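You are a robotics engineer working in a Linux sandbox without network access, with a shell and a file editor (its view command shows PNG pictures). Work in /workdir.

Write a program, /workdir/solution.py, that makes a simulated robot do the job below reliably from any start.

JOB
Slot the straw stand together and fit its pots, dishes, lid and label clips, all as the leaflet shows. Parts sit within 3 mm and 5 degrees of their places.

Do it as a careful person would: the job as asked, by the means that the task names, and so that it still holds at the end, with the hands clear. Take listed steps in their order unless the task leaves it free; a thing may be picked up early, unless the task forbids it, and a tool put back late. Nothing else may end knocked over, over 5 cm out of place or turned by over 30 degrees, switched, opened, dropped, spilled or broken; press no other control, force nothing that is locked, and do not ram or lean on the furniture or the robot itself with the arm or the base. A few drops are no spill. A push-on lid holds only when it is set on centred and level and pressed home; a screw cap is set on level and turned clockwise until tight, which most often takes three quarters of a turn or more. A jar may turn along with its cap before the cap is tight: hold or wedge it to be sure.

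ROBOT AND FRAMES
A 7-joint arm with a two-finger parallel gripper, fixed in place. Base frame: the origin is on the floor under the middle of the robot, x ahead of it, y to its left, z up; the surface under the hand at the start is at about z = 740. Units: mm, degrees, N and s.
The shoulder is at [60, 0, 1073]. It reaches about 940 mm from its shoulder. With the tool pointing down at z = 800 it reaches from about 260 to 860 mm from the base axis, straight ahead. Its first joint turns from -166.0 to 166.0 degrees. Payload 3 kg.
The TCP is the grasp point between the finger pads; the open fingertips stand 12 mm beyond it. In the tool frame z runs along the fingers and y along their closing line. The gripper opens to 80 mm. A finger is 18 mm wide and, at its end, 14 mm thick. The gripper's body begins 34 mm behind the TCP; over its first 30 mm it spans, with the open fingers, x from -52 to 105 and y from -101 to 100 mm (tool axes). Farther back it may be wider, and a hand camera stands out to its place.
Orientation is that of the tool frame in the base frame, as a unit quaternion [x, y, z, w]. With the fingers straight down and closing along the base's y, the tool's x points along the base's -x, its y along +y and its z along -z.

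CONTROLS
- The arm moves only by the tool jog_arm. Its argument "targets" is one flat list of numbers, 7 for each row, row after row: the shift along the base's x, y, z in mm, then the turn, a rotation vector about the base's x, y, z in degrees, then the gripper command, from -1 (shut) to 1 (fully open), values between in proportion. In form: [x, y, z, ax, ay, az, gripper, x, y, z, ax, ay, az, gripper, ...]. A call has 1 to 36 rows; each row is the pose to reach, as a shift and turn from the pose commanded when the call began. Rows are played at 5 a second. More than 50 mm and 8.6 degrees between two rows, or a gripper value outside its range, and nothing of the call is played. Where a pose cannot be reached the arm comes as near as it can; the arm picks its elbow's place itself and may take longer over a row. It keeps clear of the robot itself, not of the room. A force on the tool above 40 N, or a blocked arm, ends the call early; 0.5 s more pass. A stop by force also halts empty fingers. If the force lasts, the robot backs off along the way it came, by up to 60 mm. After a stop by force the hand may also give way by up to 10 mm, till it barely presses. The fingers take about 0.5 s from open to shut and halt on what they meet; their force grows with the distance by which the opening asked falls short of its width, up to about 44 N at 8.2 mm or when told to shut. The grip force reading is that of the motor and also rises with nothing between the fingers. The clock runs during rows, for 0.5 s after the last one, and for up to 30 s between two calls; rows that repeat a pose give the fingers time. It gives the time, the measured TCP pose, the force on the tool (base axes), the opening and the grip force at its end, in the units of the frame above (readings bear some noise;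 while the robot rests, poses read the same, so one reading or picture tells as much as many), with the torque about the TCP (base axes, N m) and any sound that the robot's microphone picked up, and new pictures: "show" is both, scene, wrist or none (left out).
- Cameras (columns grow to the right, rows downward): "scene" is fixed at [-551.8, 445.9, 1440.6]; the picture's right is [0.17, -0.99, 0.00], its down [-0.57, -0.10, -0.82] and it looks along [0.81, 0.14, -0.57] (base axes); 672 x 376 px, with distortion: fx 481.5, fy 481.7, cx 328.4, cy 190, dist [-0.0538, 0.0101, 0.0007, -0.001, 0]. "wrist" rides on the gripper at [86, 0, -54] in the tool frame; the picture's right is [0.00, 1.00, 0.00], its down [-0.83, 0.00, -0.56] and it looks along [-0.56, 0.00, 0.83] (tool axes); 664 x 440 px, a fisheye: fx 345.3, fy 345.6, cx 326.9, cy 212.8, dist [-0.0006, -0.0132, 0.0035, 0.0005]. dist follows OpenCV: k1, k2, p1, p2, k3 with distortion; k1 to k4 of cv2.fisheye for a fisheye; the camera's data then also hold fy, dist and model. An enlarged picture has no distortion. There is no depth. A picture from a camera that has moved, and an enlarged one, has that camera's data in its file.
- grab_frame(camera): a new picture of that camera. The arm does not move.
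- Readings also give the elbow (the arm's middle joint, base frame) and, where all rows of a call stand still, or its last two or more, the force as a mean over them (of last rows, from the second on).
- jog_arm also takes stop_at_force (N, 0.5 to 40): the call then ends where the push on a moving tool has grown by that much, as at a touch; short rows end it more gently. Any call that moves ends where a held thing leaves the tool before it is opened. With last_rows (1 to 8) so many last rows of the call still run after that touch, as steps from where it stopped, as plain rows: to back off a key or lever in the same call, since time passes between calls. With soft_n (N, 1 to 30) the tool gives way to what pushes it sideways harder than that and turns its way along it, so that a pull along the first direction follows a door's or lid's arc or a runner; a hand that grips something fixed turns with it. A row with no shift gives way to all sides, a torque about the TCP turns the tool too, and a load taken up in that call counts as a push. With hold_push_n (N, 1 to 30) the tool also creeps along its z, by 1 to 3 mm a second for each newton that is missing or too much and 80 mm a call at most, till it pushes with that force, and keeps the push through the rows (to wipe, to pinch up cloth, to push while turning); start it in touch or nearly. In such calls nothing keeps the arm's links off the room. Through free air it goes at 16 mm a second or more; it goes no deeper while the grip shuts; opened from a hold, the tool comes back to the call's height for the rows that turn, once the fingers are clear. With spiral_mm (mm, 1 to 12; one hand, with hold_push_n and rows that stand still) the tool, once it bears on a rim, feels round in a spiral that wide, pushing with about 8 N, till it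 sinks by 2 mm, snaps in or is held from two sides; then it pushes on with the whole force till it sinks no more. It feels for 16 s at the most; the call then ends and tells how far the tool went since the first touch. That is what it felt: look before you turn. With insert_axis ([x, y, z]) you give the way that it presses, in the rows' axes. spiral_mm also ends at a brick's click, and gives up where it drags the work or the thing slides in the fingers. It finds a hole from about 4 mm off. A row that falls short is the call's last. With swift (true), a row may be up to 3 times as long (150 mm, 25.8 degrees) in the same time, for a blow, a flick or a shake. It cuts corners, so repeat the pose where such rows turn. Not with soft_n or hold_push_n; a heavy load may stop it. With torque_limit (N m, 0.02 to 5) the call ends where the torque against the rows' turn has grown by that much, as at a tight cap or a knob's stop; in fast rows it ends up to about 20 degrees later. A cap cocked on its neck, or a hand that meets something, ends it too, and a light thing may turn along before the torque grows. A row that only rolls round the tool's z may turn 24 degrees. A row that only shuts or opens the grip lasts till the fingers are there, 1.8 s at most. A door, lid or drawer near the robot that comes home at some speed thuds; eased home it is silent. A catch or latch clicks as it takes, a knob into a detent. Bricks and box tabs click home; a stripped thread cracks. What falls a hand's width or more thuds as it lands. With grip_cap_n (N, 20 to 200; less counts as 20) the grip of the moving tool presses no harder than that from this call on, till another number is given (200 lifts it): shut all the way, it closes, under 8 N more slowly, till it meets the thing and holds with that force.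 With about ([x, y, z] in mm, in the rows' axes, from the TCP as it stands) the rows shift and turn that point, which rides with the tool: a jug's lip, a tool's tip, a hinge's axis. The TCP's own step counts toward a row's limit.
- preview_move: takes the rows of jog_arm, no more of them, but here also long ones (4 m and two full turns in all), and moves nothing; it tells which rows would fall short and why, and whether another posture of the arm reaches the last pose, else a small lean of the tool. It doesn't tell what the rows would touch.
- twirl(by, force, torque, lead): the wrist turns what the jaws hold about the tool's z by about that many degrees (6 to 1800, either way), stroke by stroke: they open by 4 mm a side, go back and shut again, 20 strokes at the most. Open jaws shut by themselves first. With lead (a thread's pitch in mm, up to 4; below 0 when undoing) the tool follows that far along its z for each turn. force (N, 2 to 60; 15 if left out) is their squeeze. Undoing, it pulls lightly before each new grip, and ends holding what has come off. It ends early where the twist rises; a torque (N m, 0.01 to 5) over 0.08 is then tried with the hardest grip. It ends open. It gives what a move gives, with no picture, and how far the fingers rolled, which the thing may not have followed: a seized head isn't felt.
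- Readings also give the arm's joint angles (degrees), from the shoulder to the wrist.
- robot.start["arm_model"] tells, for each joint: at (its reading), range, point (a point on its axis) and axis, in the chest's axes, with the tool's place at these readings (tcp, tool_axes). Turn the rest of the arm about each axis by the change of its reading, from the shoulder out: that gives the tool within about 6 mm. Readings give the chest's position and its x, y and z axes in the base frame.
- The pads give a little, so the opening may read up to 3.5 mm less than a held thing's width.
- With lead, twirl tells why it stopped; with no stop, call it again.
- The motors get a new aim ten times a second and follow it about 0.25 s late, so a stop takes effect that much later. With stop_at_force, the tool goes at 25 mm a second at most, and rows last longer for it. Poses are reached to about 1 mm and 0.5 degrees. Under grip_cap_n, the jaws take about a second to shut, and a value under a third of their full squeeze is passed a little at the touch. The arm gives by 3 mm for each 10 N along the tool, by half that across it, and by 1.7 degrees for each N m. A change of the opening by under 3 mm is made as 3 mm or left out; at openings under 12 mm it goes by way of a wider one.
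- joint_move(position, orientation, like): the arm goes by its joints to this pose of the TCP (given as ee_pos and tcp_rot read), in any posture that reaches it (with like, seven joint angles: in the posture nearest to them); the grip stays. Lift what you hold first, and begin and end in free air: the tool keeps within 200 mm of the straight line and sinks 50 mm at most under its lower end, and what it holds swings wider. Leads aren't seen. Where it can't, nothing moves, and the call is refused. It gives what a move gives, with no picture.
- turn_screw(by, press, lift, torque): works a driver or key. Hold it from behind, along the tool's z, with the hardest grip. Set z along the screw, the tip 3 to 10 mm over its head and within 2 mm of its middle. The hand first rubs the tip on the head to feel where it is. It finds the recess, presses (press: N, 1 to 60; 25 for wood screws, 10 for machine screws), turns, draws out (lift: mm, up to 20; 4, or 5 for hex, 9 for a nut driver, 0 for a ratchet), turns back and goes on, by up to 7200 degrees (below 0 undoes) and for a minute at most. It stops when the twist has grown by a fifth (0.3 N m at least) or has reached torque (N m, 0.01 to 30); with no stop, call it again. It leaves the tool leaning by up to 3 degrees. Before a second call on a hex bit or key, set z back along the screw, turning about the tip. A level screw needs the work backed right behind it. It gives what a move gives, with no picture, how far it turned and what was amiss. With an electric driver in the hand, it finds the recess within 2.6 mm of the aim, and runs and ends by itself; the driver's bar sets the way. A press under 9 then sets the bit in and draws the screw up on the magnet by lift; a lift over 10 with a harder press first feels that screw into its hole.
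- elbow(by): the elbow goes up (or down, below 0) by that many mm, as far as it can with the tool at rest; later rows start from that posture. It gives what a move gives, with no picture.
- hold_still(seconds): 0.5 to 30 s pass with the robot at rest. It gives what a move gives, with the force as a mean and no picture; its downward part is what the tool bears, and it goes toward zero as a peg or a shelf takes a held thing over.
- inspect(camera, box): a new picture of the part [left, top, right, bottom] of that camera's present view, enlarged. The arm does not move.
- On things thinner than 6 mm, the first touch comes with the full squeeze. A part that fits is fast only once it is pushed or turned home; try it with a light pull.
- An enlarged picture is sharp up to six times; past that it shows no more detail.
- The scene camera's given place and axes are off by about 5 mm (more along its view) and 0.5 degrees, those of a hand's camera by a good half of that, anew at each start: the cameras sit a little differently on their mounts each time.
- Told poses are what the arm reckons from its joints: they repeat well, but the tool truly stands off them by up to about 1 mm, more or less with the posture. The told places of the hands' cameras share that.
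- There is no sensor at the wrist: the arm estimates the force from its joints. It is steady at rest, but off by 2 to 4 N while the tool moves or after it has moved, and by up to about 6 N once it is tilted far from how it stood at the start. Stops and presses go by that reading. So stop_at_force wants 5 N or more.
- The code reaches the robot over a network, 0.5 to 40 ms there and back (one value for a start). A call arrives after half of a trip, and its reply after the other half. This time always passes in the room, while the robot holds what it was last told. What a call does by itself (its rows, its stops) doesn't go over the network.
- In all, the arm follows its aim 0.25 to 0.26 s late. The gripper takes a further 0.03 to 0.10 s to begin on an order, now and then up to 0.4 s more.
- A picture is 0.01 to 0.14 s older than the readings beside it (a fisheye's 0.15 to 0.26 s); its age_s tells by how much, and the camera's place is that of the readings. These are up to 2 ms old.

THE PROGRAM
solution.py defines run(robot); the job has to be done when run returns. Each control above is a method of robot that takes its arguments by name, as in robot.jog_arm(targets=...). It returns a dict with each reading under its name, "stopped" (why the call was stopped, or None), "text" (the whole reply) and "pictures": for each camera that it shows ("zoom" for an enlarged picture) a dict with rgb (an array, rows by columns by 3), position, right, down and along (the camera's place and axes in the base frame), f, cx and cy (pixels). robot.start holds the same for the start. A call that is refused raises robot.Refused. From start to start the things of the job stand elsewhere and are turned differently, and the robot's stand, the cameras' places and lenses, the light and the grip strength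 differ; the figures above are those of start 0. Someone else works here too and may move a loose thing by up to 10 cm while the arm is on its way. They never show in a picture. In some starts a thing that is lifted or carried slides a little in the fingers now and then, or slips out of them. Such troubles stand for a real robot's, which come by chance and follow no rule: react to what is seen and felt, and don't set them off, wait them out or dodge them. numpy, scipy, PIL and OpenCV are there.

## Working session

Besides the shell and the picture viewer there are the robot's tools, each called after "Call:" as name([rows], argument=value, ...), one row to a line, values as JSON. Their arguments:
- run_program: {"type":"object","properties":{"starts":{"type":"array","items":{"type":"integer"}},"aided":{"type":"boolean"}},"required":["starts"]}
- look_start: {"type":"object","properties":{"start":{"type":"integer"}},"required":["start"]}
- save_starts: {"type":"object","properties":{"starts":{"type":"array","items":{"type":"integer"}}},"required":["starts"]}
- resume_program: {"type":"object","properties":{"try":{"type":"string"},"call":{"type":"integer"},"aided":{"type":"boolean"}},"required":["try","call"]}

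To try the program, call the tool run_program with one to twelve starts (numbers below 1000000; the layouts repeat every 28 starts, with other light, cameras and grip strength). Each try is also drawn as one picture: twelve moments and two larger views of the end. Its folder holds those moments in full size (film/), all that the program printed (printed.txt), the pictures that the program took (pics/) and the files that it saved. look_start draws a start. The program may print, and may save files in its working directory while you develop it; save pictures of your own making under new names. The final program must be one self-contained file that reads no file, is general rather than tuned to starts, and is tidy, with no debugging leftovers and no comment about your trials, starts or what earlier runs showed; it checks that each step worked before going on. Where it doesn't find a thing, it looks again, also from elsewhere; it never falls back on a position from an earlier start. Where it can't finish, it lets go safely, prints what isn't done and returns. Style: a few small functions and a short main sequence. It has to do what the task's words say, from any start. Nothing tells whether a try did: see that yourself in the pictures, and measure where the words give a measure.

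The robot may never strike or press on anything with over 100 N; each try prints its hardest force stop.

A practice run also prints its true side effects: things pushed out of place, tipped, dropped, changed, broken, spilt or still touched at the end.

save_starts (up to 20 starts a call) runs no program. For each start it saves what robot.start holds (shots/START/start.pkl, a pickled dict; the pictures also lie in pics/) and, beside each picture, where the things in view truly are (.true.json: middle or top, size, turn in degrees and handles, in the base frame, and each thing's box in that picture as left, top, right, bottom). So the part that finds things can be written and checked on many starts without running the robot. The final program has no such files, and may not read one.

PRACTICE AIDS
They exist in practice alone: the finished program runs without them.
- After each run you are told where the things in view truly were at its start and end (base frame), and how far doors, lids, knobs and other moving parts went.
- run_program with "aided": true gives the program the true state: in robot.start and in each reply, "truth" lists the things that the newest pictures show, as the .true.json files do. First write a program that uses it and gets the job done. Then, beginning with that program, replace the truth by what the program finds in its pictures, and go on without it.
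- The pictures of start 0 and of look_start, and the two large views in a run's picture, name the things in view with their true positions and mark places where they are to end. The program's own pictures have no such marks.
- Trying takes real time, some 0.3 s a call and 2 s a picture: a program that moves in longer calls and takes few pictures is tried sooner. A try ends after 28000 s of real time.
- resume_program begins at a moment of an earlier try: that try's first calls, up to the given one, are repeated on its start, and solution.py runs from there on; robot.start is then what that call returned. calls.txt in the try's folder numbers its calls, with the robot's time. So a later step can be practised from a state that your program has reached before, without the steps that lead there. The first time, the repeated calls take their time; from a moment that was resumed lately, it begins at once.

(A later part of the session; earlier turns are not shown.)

Call:
run_program(starts=[48,49,50,52,53,54,55,82,141,147], aided=true)

```text
start 48: the program ran to its end; ended at 1323 s after 565 calls; force stops 0; side effects: none; picture: runs/031_start48/film.png
truly, at the start (base frame, mm): stand base middle [721.0, 444.0, 749.0], turned -112.0 degrees; cross panel middle [470.0, 651.0, 798.0], turned -66.0 degrees; low slotted board middle [808.0, 188.0, 766.0], turned -38.0 degrees; cross panel middle [491.0, 604.0, 798.0], turned -66.0 degrees; medium slotted board middle [840.0, 229.0, 781.0], turned -38.0 degrees; cross panel middle [513.0, 557.0, 798.0], turned -66.0 degrees; tall slotted board middle [873.0, 269.0, 808.0], turned -38.0 degrees; green straw pot middle [414.0, 446.0, 790.0], turned -31.0 degrees; sugar dish middle [626.0, 269.0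, 763.0], turned -45.0 degrees; green label clip middle [347.0, 552.0, 757.0], turned 73.0 degrees; yellow straw pot middle [220.0, 569.0, 790.0], turned 61.0 degrees; sugar dish middle [698.0, 83.0, 763.0], turned 129.0 degrees; yellow label clip middle [395.0, 715.0, 757.0], turned 64.0 degrees; dish lid middle [422.0, 315.0, 754.0], turned -47.0 degrees
truly, at the end (base frame, mm): stand base middle [681.0, 423.0, 749.0], turned -111.0 degrees; cross panel middle [681.0, 423.0, 798.0], turned -111.0 degrees; low slotted board middle [631.0, 443.0, 776.0], turned 69.0 degrees; cross panel middle [712.0, 502.0, 798.0], turned -111.0 degrees; medium slotted board middle [674.0, 426.0, 791.0], turned 69.0 degrees; cross panel middle [651.0, 345.0, 798.0], turned -111.0 degrees; tall slotted board middle [732.0, 404.0, 818.0], turned 69.0 degrees; green straw pot middle [718.0, 454.0, 808.0], turned -111.0 degrees; sugar dish middle [668.0, 474.0, 781.0], turned -111.0 degrees; green label clip middle [747.0, 443.0, 883.0], turned 69.0 degrees; yellow straw pot middle [687.0, 375.0, 808.0], turned 69.0 degrees; sugar dish middle [637.0, 395.0, 781.0], turned -111.0 degrees; yellow label clip middle [717.0, 365.0, 883.0], turned 69.0 degrees; dish lid middle [669.0, 474.0, 811.0], turned 69.0 degrees; board rest middle [830.0, 242.0, 751.0], turned -37.0 degrees

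start 49: the program ran to its end; ended at 691 s after 349 calls; force stops 0; side effects: none; picture: runs/031_start49/film.png
truly, at the start (base frame, mm): stand base middle [471.0, 549.0, 749.0], turned 49.0 degrees; cross panel middle [271.0, 677.0, 798.0], turned -45.0 degrees; low slotted board middle [678.0, 232.0, 766.0], turned -32.0 degrees; cross panel middle [308.0, 640.0, 798.0], turned -45.0 degrees; medium slotted board middle [706.0, 276.0, 781.0], turned -32.0 degrees; cross panel middle [344.0, 603.0, 798.0], turned -45.0 degrees; tall slotted board middle [733.0, 321.0, 808.0], turned -32.0 degrees; green straw pot middle [228.0, 464.0, 790.0], turned 152.0 degrees; sugar dish middle [583.0, 354.0, 763.0], turned 38.0 degrees; green label clip middle [184.0, 547.0, 757.0], turned -125.0 degrees; yellow straw pot middle [259.0, 796.0, 790.0], turned -55.0 degrees; sugar dish middle [571.0, 205.0, 763.0], turned 100.0 degrees; yellow label clip middle [99.0, 612.0, 757.0], turned 30.0 degrees; dish lid middle [375.0, 330.0, 754.0], turned 149.0 degrees; panel rest middle [308.0, 640.0, 751.0], turned 45.0 degrees
truly, at the end (base frame, mm): stand base middle [478.0, 545.0, 749.0], turned 50.0 degrees; cross panel middle [478.0, 544.0, 798.0], turned -130.0 degrees; low slotted board middle [437.0, 579.0, 776.0], turned 50.0 degrees; cross panel middle [532.0, 609.0, 798.0], turned -130.0 degrees; medium slotted board middle [472.0, 549.0, 791.0], turned -130.0 degrees; cross panel middle [424.0, 480.0, 798.0], turned -130.0 degrees; tall slotted board middle [520.0, 509.0, 818.0], turned -130.0 degrees; green straw pot middle [522.0, 562.0, 808.0], turned -130.0 degrees; sugar dish middle [426.0, 532.0, 781.0], turned 51.0 degrees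; green label clip middle [547.0, 541.0, 883.0], turned 50.0 degrees; yellow straw pot middle [469.0, 497.0, 808.0], turned -130.0 degrees; sugar dish middle [482.0, 597.0, 781.0], turned -130.0 degrees; yellow label clip middle [492.0, 476.0, 883.0], turned -130.0 degrees; dish lid middle [482.0, 597.0, 811.0], turned 50.0 degrees; panel rest middle [308.0, 640.0, 751.0], turned 45.0 degrees; board rest middle [706.0, 276.0, 751.0], turned -32.0 degrees

start 50: the program ran to its end; ended at 662 s after 351 calls; force stops 0; side effects: none; picture: runs/031_start50/film.png
truly, at the start (base frame, mm): stand base middle [503.0, 326.0, 749.0], turned -50.0 degrees; cross panel middle [352.0, 576.0, 798.0], turned -43.0 degrees; low slotted board middle [673.0, 74.0, 766.0], turned -29.0 degrees; cross panel middle [390.0, 541.0, 798.0], turned -43.0 degrees; medium slotted board middle [698.0, 119.0, 781.0], turned -29.0 degrees; cross panel middle [428.0, 505.0, 798.0], turned -43.0 degrees; tall slotted board middle [723.0, 164.0, 808.0], turned -29.0 degrees; green straw pot middle [377.0, 241.0, 790.0], turned 146.0 degrees; sugar dish middle [514.0, 97.0, 763.0], turned 148.0 degrees; green label clip middle [177.0, 478.0, 757.0], turned -31.0 degrees; yellow straw pot middle [248.0, 413.0, 790.0], turned 4.0 degrees; sugar dish middle [607.0, -4.0, 763.0], turned -24.0 degrees; yellow label clip middle [336.0, 697.0, 757.0], turned 19.0 degrees; dish lid middle [581.0, 502.0, 754.0], turned -176.0 degrees; panel rest middle [390.0, 541.0, 751.0], turned 47.0 degrees
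truly, at the end (base frame, mm): stand base middle [498.0, 322.0, 749.0], turned -50.0 degrees; cross panel middle [498.0, 322.0, 798.0], turned 130.0 degrees; low slotted board middle [539.0, 357.0, 776.0], turned -50.0 degrees; cross panel middle [552.0, 258.0, 798.0], turned 130.0 degrees; medium slotted board middle [504.0, 327.0, 791.0], turned 130.0 degrees; cross panel middle [444.0, 386.0, 798.0], turned 130.0 degrees; tall slotted board middle [457.0, 287.0, 818.0], turned 130.0 degrees; green straw pot middle [507.0, 275.0, 808.0], turned -50.0 degrees; sugar dish middle [549.0, 310.0, 781.0], turned 130.0 degrees; green label clip middle [483.0, 255.0, 883.0], turned -50.0 degrees; yellow straw pot middle [453.0, 340.0, 808.0], turned 130.0 degrees; sugar dish middle [494.0, 374.0, 781.0], turned -50.0 degrees; yellow label clip middle [429.0, 320.0, 883.0], turned 130.0 degrees; dish lid middle [549.0, 311.0, 811.0], turned -50.0 degrees; panel rest middle [390.0, 541.0, 751.0], turned 47.0 degrees

start 52: the program ran to its end; ended at 685 s after 369 calls; force stops 0; side effects: none; picture: runs/031_start52/film.png
truly, at the start (base frame, mm): stand base middle [651.0, 293.0, 749.0], turned -56.0 degrees; cross panel middle [406.0, 515.0, 798.0], turned -12.0 degrees; low slotted board middle [880.0, 130.0, 766.0], turned -18.0 degrees; cross panel middle [457.0, 505.0, 798.0], turned -12.0 degrees; medium slotted board middle [896.0, 179.0, 781.0], turned -18.0 degrees; cross panel middle [508.0, 495.0, 798.0], turned -12.0 degrees; tall slotted board middle [913.0, 229.0, 808.0], turned -18.0 degrees; green straw pot middle [249.0, 483.0, 790.0], turned -155.0 degrees; sugar dish middle [591.0, 124.0, 763.0], turned 163.0 degrees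; green label clip middle [296.0, 576.0, 757.0], turned 48.0 degrees; yellow straw pot middle [353.0, 345.0, 790.0], turned 26.0 degrees; sugar dish middle [716.0, 40.0, 763.0], turned 98.0 degrees; yellow label clip middle [691.0, 473.0, 757.0], turned -32.0 degrees; dish lid middle [469.0, 262.0, 754.0], turned -26.0 degrees; panel rest middle [457.0, 505.0, 751.0], turned 78.0 degrees
truly, at the end (base frame, mm): stand base middle [615.0, 275.0, 749.0], turned -55.0 degrees; cross panel middle [615.0, 275.0, 798.0], turned -56.0 degrees; low slotted board middle [570.0, 245.0, 776.0], turned -55.0 degrees; cross panel middle [567.0, 344.0, 798.0], turned -55.0 degrees; medium slotted board middle [608.0, 270.0, 791.0], turned -55.0 degrees; cross panel middle [663.0, 206.0, 798.0], turned -56.0 degrees; tall slotted board middle [659.0, 306.0, 818.0], turned -55.0 degrees; green straw pot middle [609.0, 322.0, 808.0], turned 124.0 degrees; sugar dish middle [565.0, 292.0, 781.0], turned -56.0 degrees; green label clip middle [636.0, 340.0, 883.0], turned -55.0 degrees; yellow straw pot middle [657.0, 253.0, 808.0], turned -56.0 degrees; sugar dish middle [612.0, 222.0, 781.0], turned -55.0 degrees; yellow label clip middle [683.0, 272.0, 883.0], turned 125.0 degrees; dish lid middle [565.0, 292.0, 811.0], turned -56.0 degrees; board rest middle [896.0, 179.0, 751.0], turned -18.0 degrees; panel rest middle [457.0, 505.0, 751.0], turned 79.0 degrees

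start 53: the program ran to its end; ended at 666 s after 357 calls; force stops 0; side effects: none; picture: runs/031_start53/film.png
truly, at the start (base frame, mm): stand base middle [434.0, 460.0, 749.0], turned -51.0 degrees; cross panel middle [239.0, 699.0, 798.0], turned -43.0 degrees; low slotted board middle [666.0, 301.0, 766.0], turned -59.0 degrees; cross panel middle [277.0, 663.0, 798.0], turned -43.0 degrees; medium slotted board middle [710.0, 328.0, 781.0], turned -59.0 degrees; cross panel middle [315.0, 628.0, 798.0], turned -43.0 degrees; tall slotted board middle [755.0, 354.0, 808.0], turned -59.0 degrees; green straw pot middle [318.0, 802.0, 790.0], turned 137.0 degrees; sugar dish middle [522.0, 588.0, 763.0], turned 155.0 degrees; green label clip middle [64.0, 656.0, 757.0], turned -165.0 degrees; yellow straw pot middle [146.0, 610.0, 790.0], turned 94.0 degrees; sugar dish middle [549.0, 281.0, 763.0], turned -166.0 degrees; yellow label clip middle [102.0, 731.0, 757.0], turned 43.0 degrees; dish lid middle [278.0, 434.0, 754.0], turned -45.0 degrees; panel rest middle [277.0, 663.0, 751.0], turned 47.0 degrees
truly, at the end (base frame, mm): stand base middle [431.0, 457.0, 749.0], turned -51.0 degrees; cross panel middle [431.0, 457.0, 798.0], turned -51.0 degrees; low slotted board middle [388.0, 423.0, 776.0], turned -51.0 degrees; cross panel middle [378.0, 523.0, 798.0], turned -51.0 degrees; medium slotted board middle [424.0, 452.0, 791.0], turned -51.0 degrees; cross panel middle [483.0, 391.0, 798.0], turned -51.0 degrees; tall slotted board middle [473.0, 491.0, 818.0], turned -51.0 degrees; green straw pot middle [421.0, 504.0, 808.0], turned 129.0 degrees; sugar dish middle [432.0, 405.0, 781.0], turned -51.0 degrees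; green label clip middle [446.0, 525.0, 883.0], turned -51.0 degrees; yellow straw pot middle [475.0, 439.0, 808.0], turned 128.0 degrees; sugar dish middle [380.0, 471.0, 781.0], turned -51.0 degrees; yellow label clip middle [499.0, 459.0, 883.0], turned 129.0 degrees; dish lid middle [380.0, 471.0, 811.0], turned -51.0 degrees; board rest middle [710.0, 327.0, 751.0], turned -59.0 degrees; panel rest middle [277.0, 663.0, 751.0], turned 47.0 degrees

start 54: the program ran to its end; ended at 685 s after 348 calls; force stops 0; side effects: none; picture: runs/031_start54/film.png
truly, at the start (base frame, mm): stand base middle [568.0, 520.0, 749.0], turned -130.0 degrees; cross panel middle [422.0, 715.0, 798.0], turned -41.0 degrees; low slotted board middle [730.0, 283.0, 766.0], turned -70.0 degrees; cross panel middle [461.0, 681.0, 798.0], turned -41.0 degrees; medium slotted board middle [779.0, 300.0, 781.0], turned -70.0 degrees; cross panel middle [500.0, 647.0, 798.0], turned -41.0 degrees; tall slotted board middle [827.0, 318.0, 808.0], turned -70.0 degrees; green straw pot middle [224.0, 652.0, 790.0], turned -49.0 degrees; sugar dish middle [480.0, 329.0, 763.0], turned 7.0 degrees; green label clip middle [242.0, 491.0, 757.0], turned 112.0 degrees; yellow straw pot middle [146.0, 601.0, 790.0], turned -5.0 degrees; sugar dish middle [659.0, 182.0, 763.0], turned -64.0 degrees; yellow label clip middle [371.0, 546.0, 757.0], turned -77.0 degrees; dish lid middle [343.0, 427.0, 754.0], turned -66.0 degrees
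truly, at the end (base frame, mm): stand base middle [536.0, 494.0, 749.0], turned -130.0 degrees; cross panel middle [536.0, 494.0, 798.0], turned -130.0 degrees; low slotted board middle [495.0, 528.0, 776.0], turned 50.0 degrees; cross panel middle [590.0, 558.0, 798.0], turned -130.0 degrees; medium slotted board middle [530.0, 499.0, 791.0], turned -130.0 degrees; cross panel middle [482.0, 429.0, 798.0], turned -130.0 degrees; tall slotted board middle [578.0, 459.0, 818.0], turned -130.0 degrees; green straw pot middle [580.0, 510.0, 808.0], turned 50.0 degrees; sugar dish middle [540.0, 546.0, 781.0], turned -130.0 degrees; green label clip middle [605.0, 491.0, 883.0], turned -130.0 degrees; yellow straw pot middle [526.0, 446.0, 808.0], turned -130.0 degrees; sugar dish middle [485.0, 481.0, 781.0], turned -130.0 degrees; yellow label clip middle [551.0, 427.0, 883.0], turned -130.0 degrees; dish lid middle [540.0, 546.0, 811.0], turned -130.0 degrees; board rest middle [777.0, 300.0, 751.0], turned -70.0 degrees; panel rest middle [461.0, 681.0, 751.0], turned 49.0 degrees

start 55: the program ran to its end; ended at 857 s after 430 calls; force stops 0; side effects: none; picture: runs/031_start55/film.png
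truly, at the start (base frame, mm): stand base middle [481.0, 573.0, 749.0], turned -145.0 degrees; cross panel middle [252.0, 703.0, 798.0], turned -49.0 degrees; low slotted board middle [580.0, 326.0, 766.0], turned -29.0 degrees; cross panel middle [286.0, 663.0, 798.0], turned -49.0 degrees; medium slotted board middle [605.0, 371.0, 781.0], turned -29.0 degrees; cross panel middle [320.0, 624.0, 798.0], turned -49.0 degrees; tall slotted board middle [631.0, 417.0, 808.0], turned -29.0 degrees; green straw pot middle [179.0, 591.0, 790.0], turned -46.0 degrees; sugar dish middle [440.0, 281.0, 763.0], turned 21.0 degrees; green label clip middle [78.0, 677.0, 757.0], turned 41.0 degrees; yellow straw pot middle [-52.0, 799.0, 790.0], turned 9.0 degrees; sugar dish middle [297.0, 449.0, 763.0], turned 130.0 degrees; yellow label clip middle [399.0, 725.0, 757.0], turned 78.0 degrees; dish lid middle [399.0, 396.0, 754.0], turned -77.0 degrees; board rest middle [605.0, 371.0, 751.0], turned -29.0 degrees; panel rest middle [286.0, 663.0, 751.0], turned 41.0 degrees
truly, at the end (base frame, mm): stand base middle [485.0, 568.0, 749.0], turned -144.0 degrees; cross panel middle [486.0, 568.0, 798.0], turned -144.0 degrees; low slotted board middle [454.0, 612.0, 776.0], turned -144.0 degrees; cross panel middle [554.0, 617.0, 798.0], turned -144.0 degrees; medium slotted board middle [481.0, 574.0, 791.0], turned -144.0 degrees; cross panel middle [417.0, 519.0, 798.0], turned -144.0 degrees; tall slotted board middle [517.0, 524.0, 818.0], turned -144.0 degrees; green straw pot middle [533.0, 573.0, 808.0], turned 35.0 degrees; sugar dish middle [433.0, 569.0, 781.0], turned 36.0 degrees; green label clip middle [551.0, 548.0, 883.0], turned -144.0 degrees; yellow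 straw pot middle [464.0, 524.0, 808.0], turned 36.0 degrees; sugar dish middle [501.0, 618.0, 781.0], turned 36.0 degrees; yellow label clip middle [482.0, 499.0, 883.0], turned -145.0 degrees; dish lid middle [501.0, 618.0, 811.0], turned 36.0 degrees; board rest middle [605.0, 371.0, 751.0], turned -29.0 degrees; panel rest middle [286.0, 663.0, 751.0], turned 41.0 degrees

start 82: the program ran to its end; ended at 686 s after 350 calls; force stops 0; side effects: none; picture: runs/031_start82/film.png
truly, at the start (base frame, mm): stand base middle [568.0, 521.0, 749.0], turned -130.0 degrees; cross panel middle [421.0, 715.0, 798.0], turned -41.0 degrees; low slotted board middle [730.0, 283.0, 766.0], turned -70.0 degrees; cross panel middle [461.0, 681.0, 798.0], turned -41.0 degrees; medium slotted board middle [778.0, 301.0, 781.0], turned -70.0 degrees; cross panel middle [500.0, 647.0, 798.0], turned -41.0 degrees; tall slotted board middle [827.0, 318.0, 808.0], turned -70.0 degrees; green straw pot middle [224.0, 652.0, 790.0], turned -49.0 degrees; sugar dish middle [480.0, 329.0, 763.0], turned 7.0 degrees; green label clip middle [242.0, 491.0, 757.0], turned 112.0 degrees; yellow straw pot middle [146.0, 601.0, 790.0], turned -5.0 degrees; sugar dish middle [659.0, 182.0, 763.0], turned -64.0 degrees; yellow label clip middle [370.0, 546.0, 757.0], turned -77.0 degrees; dish lid middle [343.0, 427.0, 754.0], turned -66.0 degrees
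truly, at the end (base frame, mm): stand base middle [536.0, 494.0, 749.0], turned -130.0 degrees; cross panel middle [536.0, 494.0, 798.0], turned -130.0 degrees; low slotted board middle [494.0, 528.0, 776.0], turned 50.0 degrees; cross panel middle [590.0, 558.0, 798.0], turned -130.0 degrees; medium slotted board middle [530.0, 499.0, 791.0], turned -130.0 degrees; cross panel middle [482.0, 429.0, 798.0], turned -130.0 degrees; tall slotted board middle [577.0, 459.0, 818.0], turned -130.0 degrees; green straw pot middle [581.0, 512.0, 808.0], turned 51.0 degrees; sugar dish middle [484.0, 482.0, 781.0], turned -130.0 degrees; green label clip middle [604.0, 492.0, 883.0], turned 50.0 degrees; yellow straw pot middle [527.0, 447.0, 808.0], turned -130.0 degrees; sugar dish middle [539.0, 547.0, 781.0], turned -130.0 degrees; yellow label clip middle [551.0, 427.0, 883.0], turned 50.0 degrees; dish lid middle [540.0, 546.0, 811.0], turned -130.0 degrees; board rest middle [776.0, 300.0, 751.0], turned -70.0 degrees; panel rest middle [461.0, 682.0, 751.0], turned 50.0 degrees

start 141: the program ran to its end; ended at 703 s after 371 calls; force stops 0; side effects: none; picture: runs/031_start141/film.png
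truly, at the start (base frame, mm): stand base middle [548.0, 436.0, 749.0], turned -43.0 degrees; cross panel middle [365.0, 700.0, 798.0], turned -23.0 degrees; low slotted board middle [677.0, 196.0, 766.0], turned -35.0 degrees; cross panel middle [413.0, 679.0, 798.0], turned -23.0 degrees; medium slotted board middle [707.0, 239.0, 781.0], turned -35.0 degrees; cross panel middle [461.0, 658.0, 798.0], turned -23.0 degrees; tall slotted board middle [737.0, 281.0, 808.0], turned -35.0 degrees; green straw pot middle [295.0, 519.0, 790.0], turned -55.0 degrees; sugar dish middle [722.0, 474.0, 763.0], turned -95.0 degrees; green label clip middle [239.0, 606.0, 757.0], turned -154.0 degrees; yellow straw pot middle [301.0, 824.0, 790.0], turned -102.0 degrees; sugar dish middle [364.0, 384.0, 763.0], turned 173.0 degrees; yellow label clip middle [209.0, 685.0, 757.0], turned 62.0 degrees; dish lid middle [436.0, 330.0, 754.0], turned 65.0 degrees
truly, at the end (base frame, mm): stand base middle [545.0, 434.0, 749.0], turned -43.0 degrees; cross panel middle [546.0, 434.0, 798.0], turned -43.0 degrees; low slotted board middle [509.0, 394.0, 776.0], turned -43.0 degrees; cross panel middle [484.0, 491.0, 798.0], turned -43.0 degrees; medium slotted board middle [540.0, 428.0, 791.0], turned -43.0 degrees; cross panel middle [607.0, 377.0, 798.0], turned -43.0 degrees; tall slotted board middle [582.0, 473.0, 818.0], turned -43.0 degrees; green straw pot middle [530.0, 479.0, 808.0], turned -43.0 degrees; sugar dish middle [555.0, 382.0, 781.0], turned -43.0 degrees; green label clip middle [552.0, 501.0, 883.0], turned 137.0 degrees; yellow straw pot middle [592.0, 422.0, 808.0], turned -43.0 degrees; sugar dish middle [494.0, 438.0, 781.0], turned 138.0 degrees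; yellow label clip middle [613.0, 445.0, 883.0], turned -43.0 degrees; dish lid middle [494.0, 439.0, 811.0], turned 138.0 degrees; board rest middle [707.0, 239.0, 751.0], turned -35.0 degrees; panel rest middle [413.0, 679.0, 751.0], turned 67.0 degrees

start 147: the program ran to its end; ended at 1251 s after 626 calls; force stops 0; side effects: none; picture: runs/031_start147/film.png
truly, at the start (base frame, mm): stand base middle [597.0, 344.0, 749.0], turned 139.0 degrees; cross panel middle [389.0, 538.0, 798.0], turned -42.0 degrees; low slotted board middle [744.0, 97.0, 766.0], turned -52.0 degrees; cross panel middle [427.0, 503.0, 798.0], turned -42.0 degrees; medium slotted board middle [785.0, 129.0, 781.0], turned -52.0 degrees; cross panel middle [465.0, 468.0, 798.0], turned -42.0 degrees; tall slotted board middle [825.0, 161.0, 808.0], turned -52.0 degrees; green straw pot middle [266.0, 471.0, 790.0], turned -87.0 degrees; sugar dish middle [451.0, 253.0, 763.0], turned -137.0 degrees; green label clip middle [574.0, 568.0, 757.0], turned -29.0 degrees; yellow straw pot middle [453.0, 654.0, 790.0], turned -139.0 degrees; sugar dish middle [845.0, 428.0, 763.0], turned -34.0 degrees; yellow label clip middle [387.0, 352.0, 757.0], turned -11.0 degrees; dish lid middle [568.0, 186.0, 754.0], turned 144.0 degrees; board rest middle [785.0, 129.0, 751.0], turned -52.0 degrees
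truly, at the end (base frame, mm): stand base middle [595.0, 341.0, 749.0], turned 139.0 degrees; cross panel middle [596.0, 341.0, 798.0], turned -42.0 degrees; low slotted board middle [560.0, 300.0, 776.0], turned -41.0 degrees; cross panel middle [533.0, 397.0, 798.0], turned -41.0 degrees; medium slotted board middle [590.0, 335.0, 791.0], turned 139.0 degrees; cross panel middle [659.0, 286.0, 798.0], turned -42.0 degrees; tall slotted board middle [631.0, 382.0, 818.0], turned -42.0 degrees; green straw pot middle [578.0, 385.0, 808.0], turned 139.0 degrees; sugar dish middle [544.0, 345.0, 781.0], turned 139.0 degrees; green label clip middle [600.0, 410.0, 883.0], turned -42.0 degrees; yellow straw pot middle [642.0, 330.0, 808.0], turned 139.0 degrees; sugar dish middle [606.0, 289.0, 781.0], turned -41.0 degrees; yellow label clip middle [663.0, 353.0, 883.0], turned 138.0 degrees; dish lid middle [544.0, 346.0, 811.0], turned 139.0 degrees; board rest middle [784.0, 129.0, 751.0], turned -52.0 degrees; panel rest middle [427.0, 502.0, 751.0], turned 47.0 degrees
```

```bash
cd /workdir; for d in runs/031_*; do echo "== $d"; grep -hE "VERDICT|^[a-z ]+: |Stopped|Trace" $d/printed.txt | cut -c1-95; done; tools/lg.sh 031_start48 031_start147 | grep -v "^ refresh" | grep -v " stand base" | cut -c1-120 | head -90
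```

```text
== runs/031_start141
green pot: it is not where it was
VERDICT listed 13/13 worst 2.2 mm (sugar dish [2.0, -0.9, 0.0]) turn 1 tilt 0
== runs/031_start147
dish: stopped in row 9: the held thing left the tool; the commanded pose is now the measured on
dish: the fingers missed it
dish: stopped in row 5: the held thing left the tool; the commanded pose is now the measured on
panel: stopped in row 6: the held thing left the tool; the commanded pose is now the measured o
green clip: stopped in row 4: the held thing left the tool; the commanded pose is now the measu
green clip: stopped in row 4: the held thing left the tool; the commanded pose is now the measu
VERDICT listed 13/13 worst 1.7 mm (cross panel [0.5, 1.6, 0.0]) turn 1 tilt 1
== runs/031_start48
medium board: stopped in row 4: the held thing left the tool; the commanded pose is now the mea
medium board: the hand can't get at it
medium board: the hand can't get at it
medium board: stopped in row 4: the held thing left the tool; the commanded pose is now the mea
VERDICT listed 13/13 worst 2.1 mm (dish lid [-1.3, 1.5, 0.5]) turn 0 tilt 0
== runs/031_start49
VERDICT listed 13/13 worst 2.1 mm (yellow label clip [1.9, 1.1, 0.0]) turn 1 tilt 0
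== runs/031_start50
VERDICT listed 13/13 worst 1.4 mm (dish lid [0.8, -1.0, 0.5]) turn 0 tilt 0
== runs/031_start52
dish: it is not where it was
VERDICT listed 13/13 worst 1.9 mm (sugar dish [-0.3, -1.9, 0.0]) turn 1 tilt 0
== runs/031_start53
VERDICT listed 13/13 worst 1.5 mm (green label clip [-1.4, 0.5, 0.0]) turn 1 tilt 0
== runs/031_start54
VERDICT listed 13/13 worst 1.5 mm (green straw pot [1.5, 0.4, 0.0]) turn 0 tilt 0
== runs/031_start55
panel: stopped in row 6: the held thing left the tool; the commanded pose is now the measured o
VERDICT listed 13/13 worst 1.2 mm (green straw pot [0.2, 1.2, 0.0]) turn 1 tilt 0
== runs/031_start82
VERDICT listed 13/13 worst 1.3 mm (sugar dish [0.6, -1.1, 0.0]) turn 1 tilt 0
----- 031_start48
 == panel fit 0.9 8 [18. 0. 66.] 0 [785. 57. 814. 147. -0. 10.] [806. 33. 814. 125. 0. 10.]
 drawn in [-34.4 -23. -0.2 0.2 -0.2 -0.1] F [0.8, 1.2, 2.8] gap 7.9
 == panel fit 4.2 8 [18. 0. 66.] 0 [757. 54. 814. 152. -0. 30.] [833. 36. 814. 123. 0. 30.]
 20 in hand panel 1.00 [ 0.25 1.65 -0.63 0.05 -0.33 -0.38] t=195
 == medium board fit 10.8 8 [-40. 0. 63.] 26 [790. 19. 811. -57. -0. 0.] [713. 33. 821. 36. -0. 0.]
 EVENT call 147 t=317 4: the held thing left the tool [] [808.4, 254.5, 935.1] gap 0.0
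medium board: 4: the held thing left the tool
 TRUTH medium board off [ 1. -24. -128.] at [826.0, 210.0, 777.0] yaw -38.0 tilt 63 believed 0 pic 35
 search board rest [0.38] [813. 16. 740.] -72
 42 located medium board 0.96 [825.08 209.47 776.49 63.26] t=385
medium board: the hand can't get at it
 touched [ 0.7 0. 6.5 0. -0. -0.2] [-40. 20.] F [-2.2, -2.3, 2.3] gap 0.0 12:
 dragged [ 2.4 -0.5 6.2 -0.1 -0.4 -0.1] F [3.4, -2.5, 6.8] gap 0.0
 TRUTH low board off [-42. -8. -0.] at [770.0, 208.0, 766.0] yaw -39.0 tilt 0 believed 0 pic 43
 TRUTH board rest off [-14. -7. -0.] at [824.0, 232.0, 751.0] yaw -39.0 tilt 0 believed 0 pic 43
 search board rest [0.38] [782. 18. 740.] -73
 50 located medium board 0.97 [786.93 229.47 776.72 63.66] t=499
medium board: the hand can't get at it
 == dish stopover 1.0 6.1 40 [ 0. 0. 45.] 0 [643. 7. 785. 32. -0. 0.] [597. 14. 785. 76. 0. 0.]
 search board rest [0.35] [695. 14. 740.] 107
 61 located medium board 0.95 [786.94 229.59 776.58 63.65] t=627
 search board rest [0.01] [874. 17. 740.] -73
 == medium board stopover 1.0 37.6 8 tip [40. 14. 61.] 0 [771. 14. 802. 127. -51. -0.] [730. 82. 801. 158. 13. 0.]
 EVENT call 266 t=675 4: the held thing left the tool [] [805.5, 189.9, 959.9] gap 0.0
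medium board: 4: the held thing left the tool
 TRUTH low board off [-40. 2. -0.] at [777.0, 215.0, 766.0] yaw -37.0 tilt 2 believed 0 pic 64
 TRUTH medium board off [ 22. -122. -105.] at [807.0, 221.0, 779.0] yaw -32.0 tilt 64 believed 50 pic 64
 TRUTH board rest off [-15. 4. -0.] at [830.0, 242.0, 751.0] yaw -37.0 tilt 0 believed 0 pic 64
 search board rest [0.35] [718. 12. 740.] 115
 71 located medium board 0.97 [806.59 221.38 779.38 63.52] t=743
 search board rest [0.01] [784. 19. 740.] -75
 == medium board stopover 0.0 18.4 66 [-54. 12. 33.] 0 [748. 20. 793. 133. 27. 11.] [725. 83. 756. 97. 0. 15.]
 short [ -4.3 -10.6 -29.1 0.1 -0.1 -0.3] F [1.3, -0.2, -1.0] gap 79.7
 == medium board stopover 0.0 15.3 66 [-22. 13. 33.] 0 [730. 81. 757. 100. -0. 45.] [591. 40. 864. 140. 0. -45.]
 TRUTH medium board held off [ 6. -7. -0.] at [492.0, 380.0, 861.0] yaw 178.0 tilt 90 believed 90 pic 77
 77 in hand medium board 1.00 [-1.4 0.07 9.46 0.32 -5.97 -0.17] t=856
 == medium board stopover 1.0 24.2 8 [-70. 0. 62.] 0 [562. 39. 912. 52. -0. -45.] [681. 87. 802. 93. 0. 45.]
 80 measured medium board 1.00 [-0.1 1.63 -0.06 -0. -0.02 -0.01] t=900
 == medium board fit 10.0 8 [-40. 0. 63.] 26 [682. 85. 803. -85. -0. 0.] [714. 33. 820. 36. 0. -0.]
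 search board rest [0.86] [790. 19. 740.] -71
 == low board fit 5.8 8 [-40. 0. 36.] 0 [747. 17. 784. -55. -0. 0.] [688. 36. 794. 33. -0. 0.]
 88 measured low board 1.00 [-28.12 4.52 0.13 -0. 0. 1.82] t=974
 TRUTH low board held off [-14. -1. -0.] at [625.0, 430.0, 920.0] yaw 69.0 tilt 1 believed 0 pic 89
 89 in hand low board 1.00 [13.29 0.9 0.63 -0.03 0.2 -0.47] t=989
 == yellow pot fit 0.7 40 [ 0. 0. 99.] 0 [591. 74. 839. 77. 0. 0.] [731. 31. 857. 128. 0. 0.]
 search board rest [0.51] [808. 17. 740.] -71
 == yellow clip fit 0.3 15 [ 0. 0. 28.] 0 [789. 65. 768. -0. 0. -5.] [750. 29. 894. 40. -0. -5.]
 lowered [ 0.18 -0.14 1.67 0.17 -0.18 0.06] F [-1.3, -1.6, 0.6] gap 14.9 13:
The stand is built.
VERDICT listed 13/13 worst 2.1 mm (dish lid [-1.3, 1.5, 0.5]) turn 0 tilt 0
----- 031_start147
 == dish stopover 1.0 21.0 3 [-36. -4. 50.] 0 [876. 31. 789. 25. 0. -35.] [551. 81. 790. 99. 0. -35.]
 EVENT call 48 t=136 9: the held thing left the tool ['heard: thud'] [143.9, 544.2, 943.8] gap 0.0
dish: 9: the held thing left the tool
 TRUTH dish off [ -31. -12. -167.] at [194.0, 549.0, 757.0] yaw 92.0 tilt 89 believed 12 pic 15
 TRUTH dish off [ 13. 392. -6.] at [194.0, 549.0, 757.0] yaw 92.0 tilt 89 believed 0 pic 19
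 22 located dish 0.89 [194.03 548.49 757.19 87.94] t=190
 == dish stopover 0.0 12.6 46 [-24. -8. 23.] 0 [588. 77. 765. 15. -2. 1.] [583. 84. 766. 96. -0. 0.]
dish: the fingers missed it
 TRUTH dish off [ 23. 390. -6.] at [203.0, 554.0, 757.0] yaw 92.0 tilt 89 believed 0 pic 29
 32 located dish 0.89 [203.75 553.7 757.52 88.14] t=279
 == dish stopover 0.0 12.6 46 [-24. 8. 23.] 0 [549. 75. 765. 17. -2. 9.] [583. 84. 766. -84. -0. 10.]
 TRUTH green pot off [-57. -42. 0.] at [311.0, 416.0, 790.0] yaw -85.0 tilt 0 believed 0 pic 34
 EVENT call 119 t=313 5: the held thing left the tool [] [204.3, 529.4, 919.3] gap 34.0
dish: 5: the held thing left the tool
 TRUTH green pot off [-74. -79. 0.] at [349.0, 401.0, 790.0] yaw -120.0 tilt 0 believed 0 pic 35
 TRUTH dish off [-102. -147. -1.] at [211.0, 454.0, 763.0] yaw 41.0 tilt 0 believed 88 pic 35
 TRUTH dish off [-39. 311. 0.] at [211.0, 454.0, 763.0] yaw 41.0 tilt 0 believed 0 pic 39
 42 located dish 0.92 [211.47 453.87 762.95 0.51] t=367
 == dish stopover 1.0 6.1 40 [ 0. 0. 45.] 0 [479. 72. 785. 60. -0. 1.] [582. 74. 785. 16. 0. 0.]
 == panel fit 3.0 8 [12. 0. 66.] 0 [642. 58. 814. -11. -0. 0.] [648. 33. 814. 15. 0. -0.]
 EVENT call 170 t=426 6: the held thing left the tool ['heard: thud'] [396.2, 545.2, 965.5] gap 0.0
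panel: 6: the held thing left the tool
 TRUTH panel off [ -8. 102. -40.] at [347.0, 565.0, 758.0] yaw 138.0 tilt 106 believed 0 pic 48
 55 located panel 0.98 [347.2 564.59 757.32 106.63] t=479
 == panel stopover 0.0 15.0 76 [-13. -10. 38.] 0 [618. 63. 770. -17. -17. -1.] [708. 76. 754. -76. 0. 0.]
 == panel stopover 0.0 15.5 46 [-65. -13. 23.] 0 [683. 80. 757. 100. -0. 45.] [671. 78. 872. 42. -0. -45.]
 == panel stopover 1.0 19.0 8 [-34. 0. 42.] 0 [693. 77. 841. 133. 0. -30.] [668. 81. 782. 99. -0. 60.]
 == low board fit 5.8 8 [40. 0. 36.] 0 [712. 5. 784. 123. -0. 0.] [596. 27. 794. 111. -0. -0.]
 lowered [ 0.91 -0.01 15.97 0.09 0.46 0.15] F [-1.6, -0.5, -0.3] gap 7.0 12:
 == green pot fit 0.7 40 [ 0. 0. 99.] 0 [495. 54. 839. 96. 0. 0.] [647. 37. 857. 12. 0. -0.]
 99 checked green pot 0.90 [-1.97 -1.04 -0.53 -0.76 1.53 0.13] t=850
 == lid fit 1.5 17 [ 0. 0. 28.] 0 [540. 20. 768. 34. -0. 0.] [594. 36. 824. 13. -0. -0.]
 lowered [ 0.2 0.52 1.56 0.16 -0.28 0.28] F [-0.3, 1.4, -0.4] gap 16.5 19:
 == green clip fit 0.0 15 [ 0. 0. 28.] 0 [766. 48. 768. -77. 0. 0.] [677. 37. 894. -79. 0. -0.]
 EVENT call 501 t=1022 4: the held thing left the tool [] [574.3, 568.7, 793.0] gap 2.5
green clip: 4: the held thing left the tool
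 TRUTH green clip off [ -1. -0. -25.] at [574.0, 569.0, 757.0] yaw -29.0 tilt 0 believed 0 pic 122
 129 located green clip 1.00 [574.68 568.89 757. 0.05] t=1082
```

```bash
cd /workdir && ls && wc -l src/*.py && cat tools/mkfinal.sh && diff -rq src /tmp/src_v27; ls runs | tail -5
```

```text
__pycache__
pics
runs
shots
solution.py
src
start0
tools
  220 src/a_geometry.py
  250 src/b_vision.py
  157 src/c_search.py
  165 src/d_arm.py
  205 src/e_plan.py
  276 src/f_bench.py
  394 src/g_work.py
 1667 total
#!/bin/bash
cd /workdir; cat src/*.py | grep -v '#DBG$' | python3 -c "import sys; sys.stdout.write(sys.stdin.read().rstrip() + '\n')" > ${1:-solution.py}; python3 -m py_compile ${1:-solution.py}
031_start52
031_start53
031_start54
031_start55
031_start82
```

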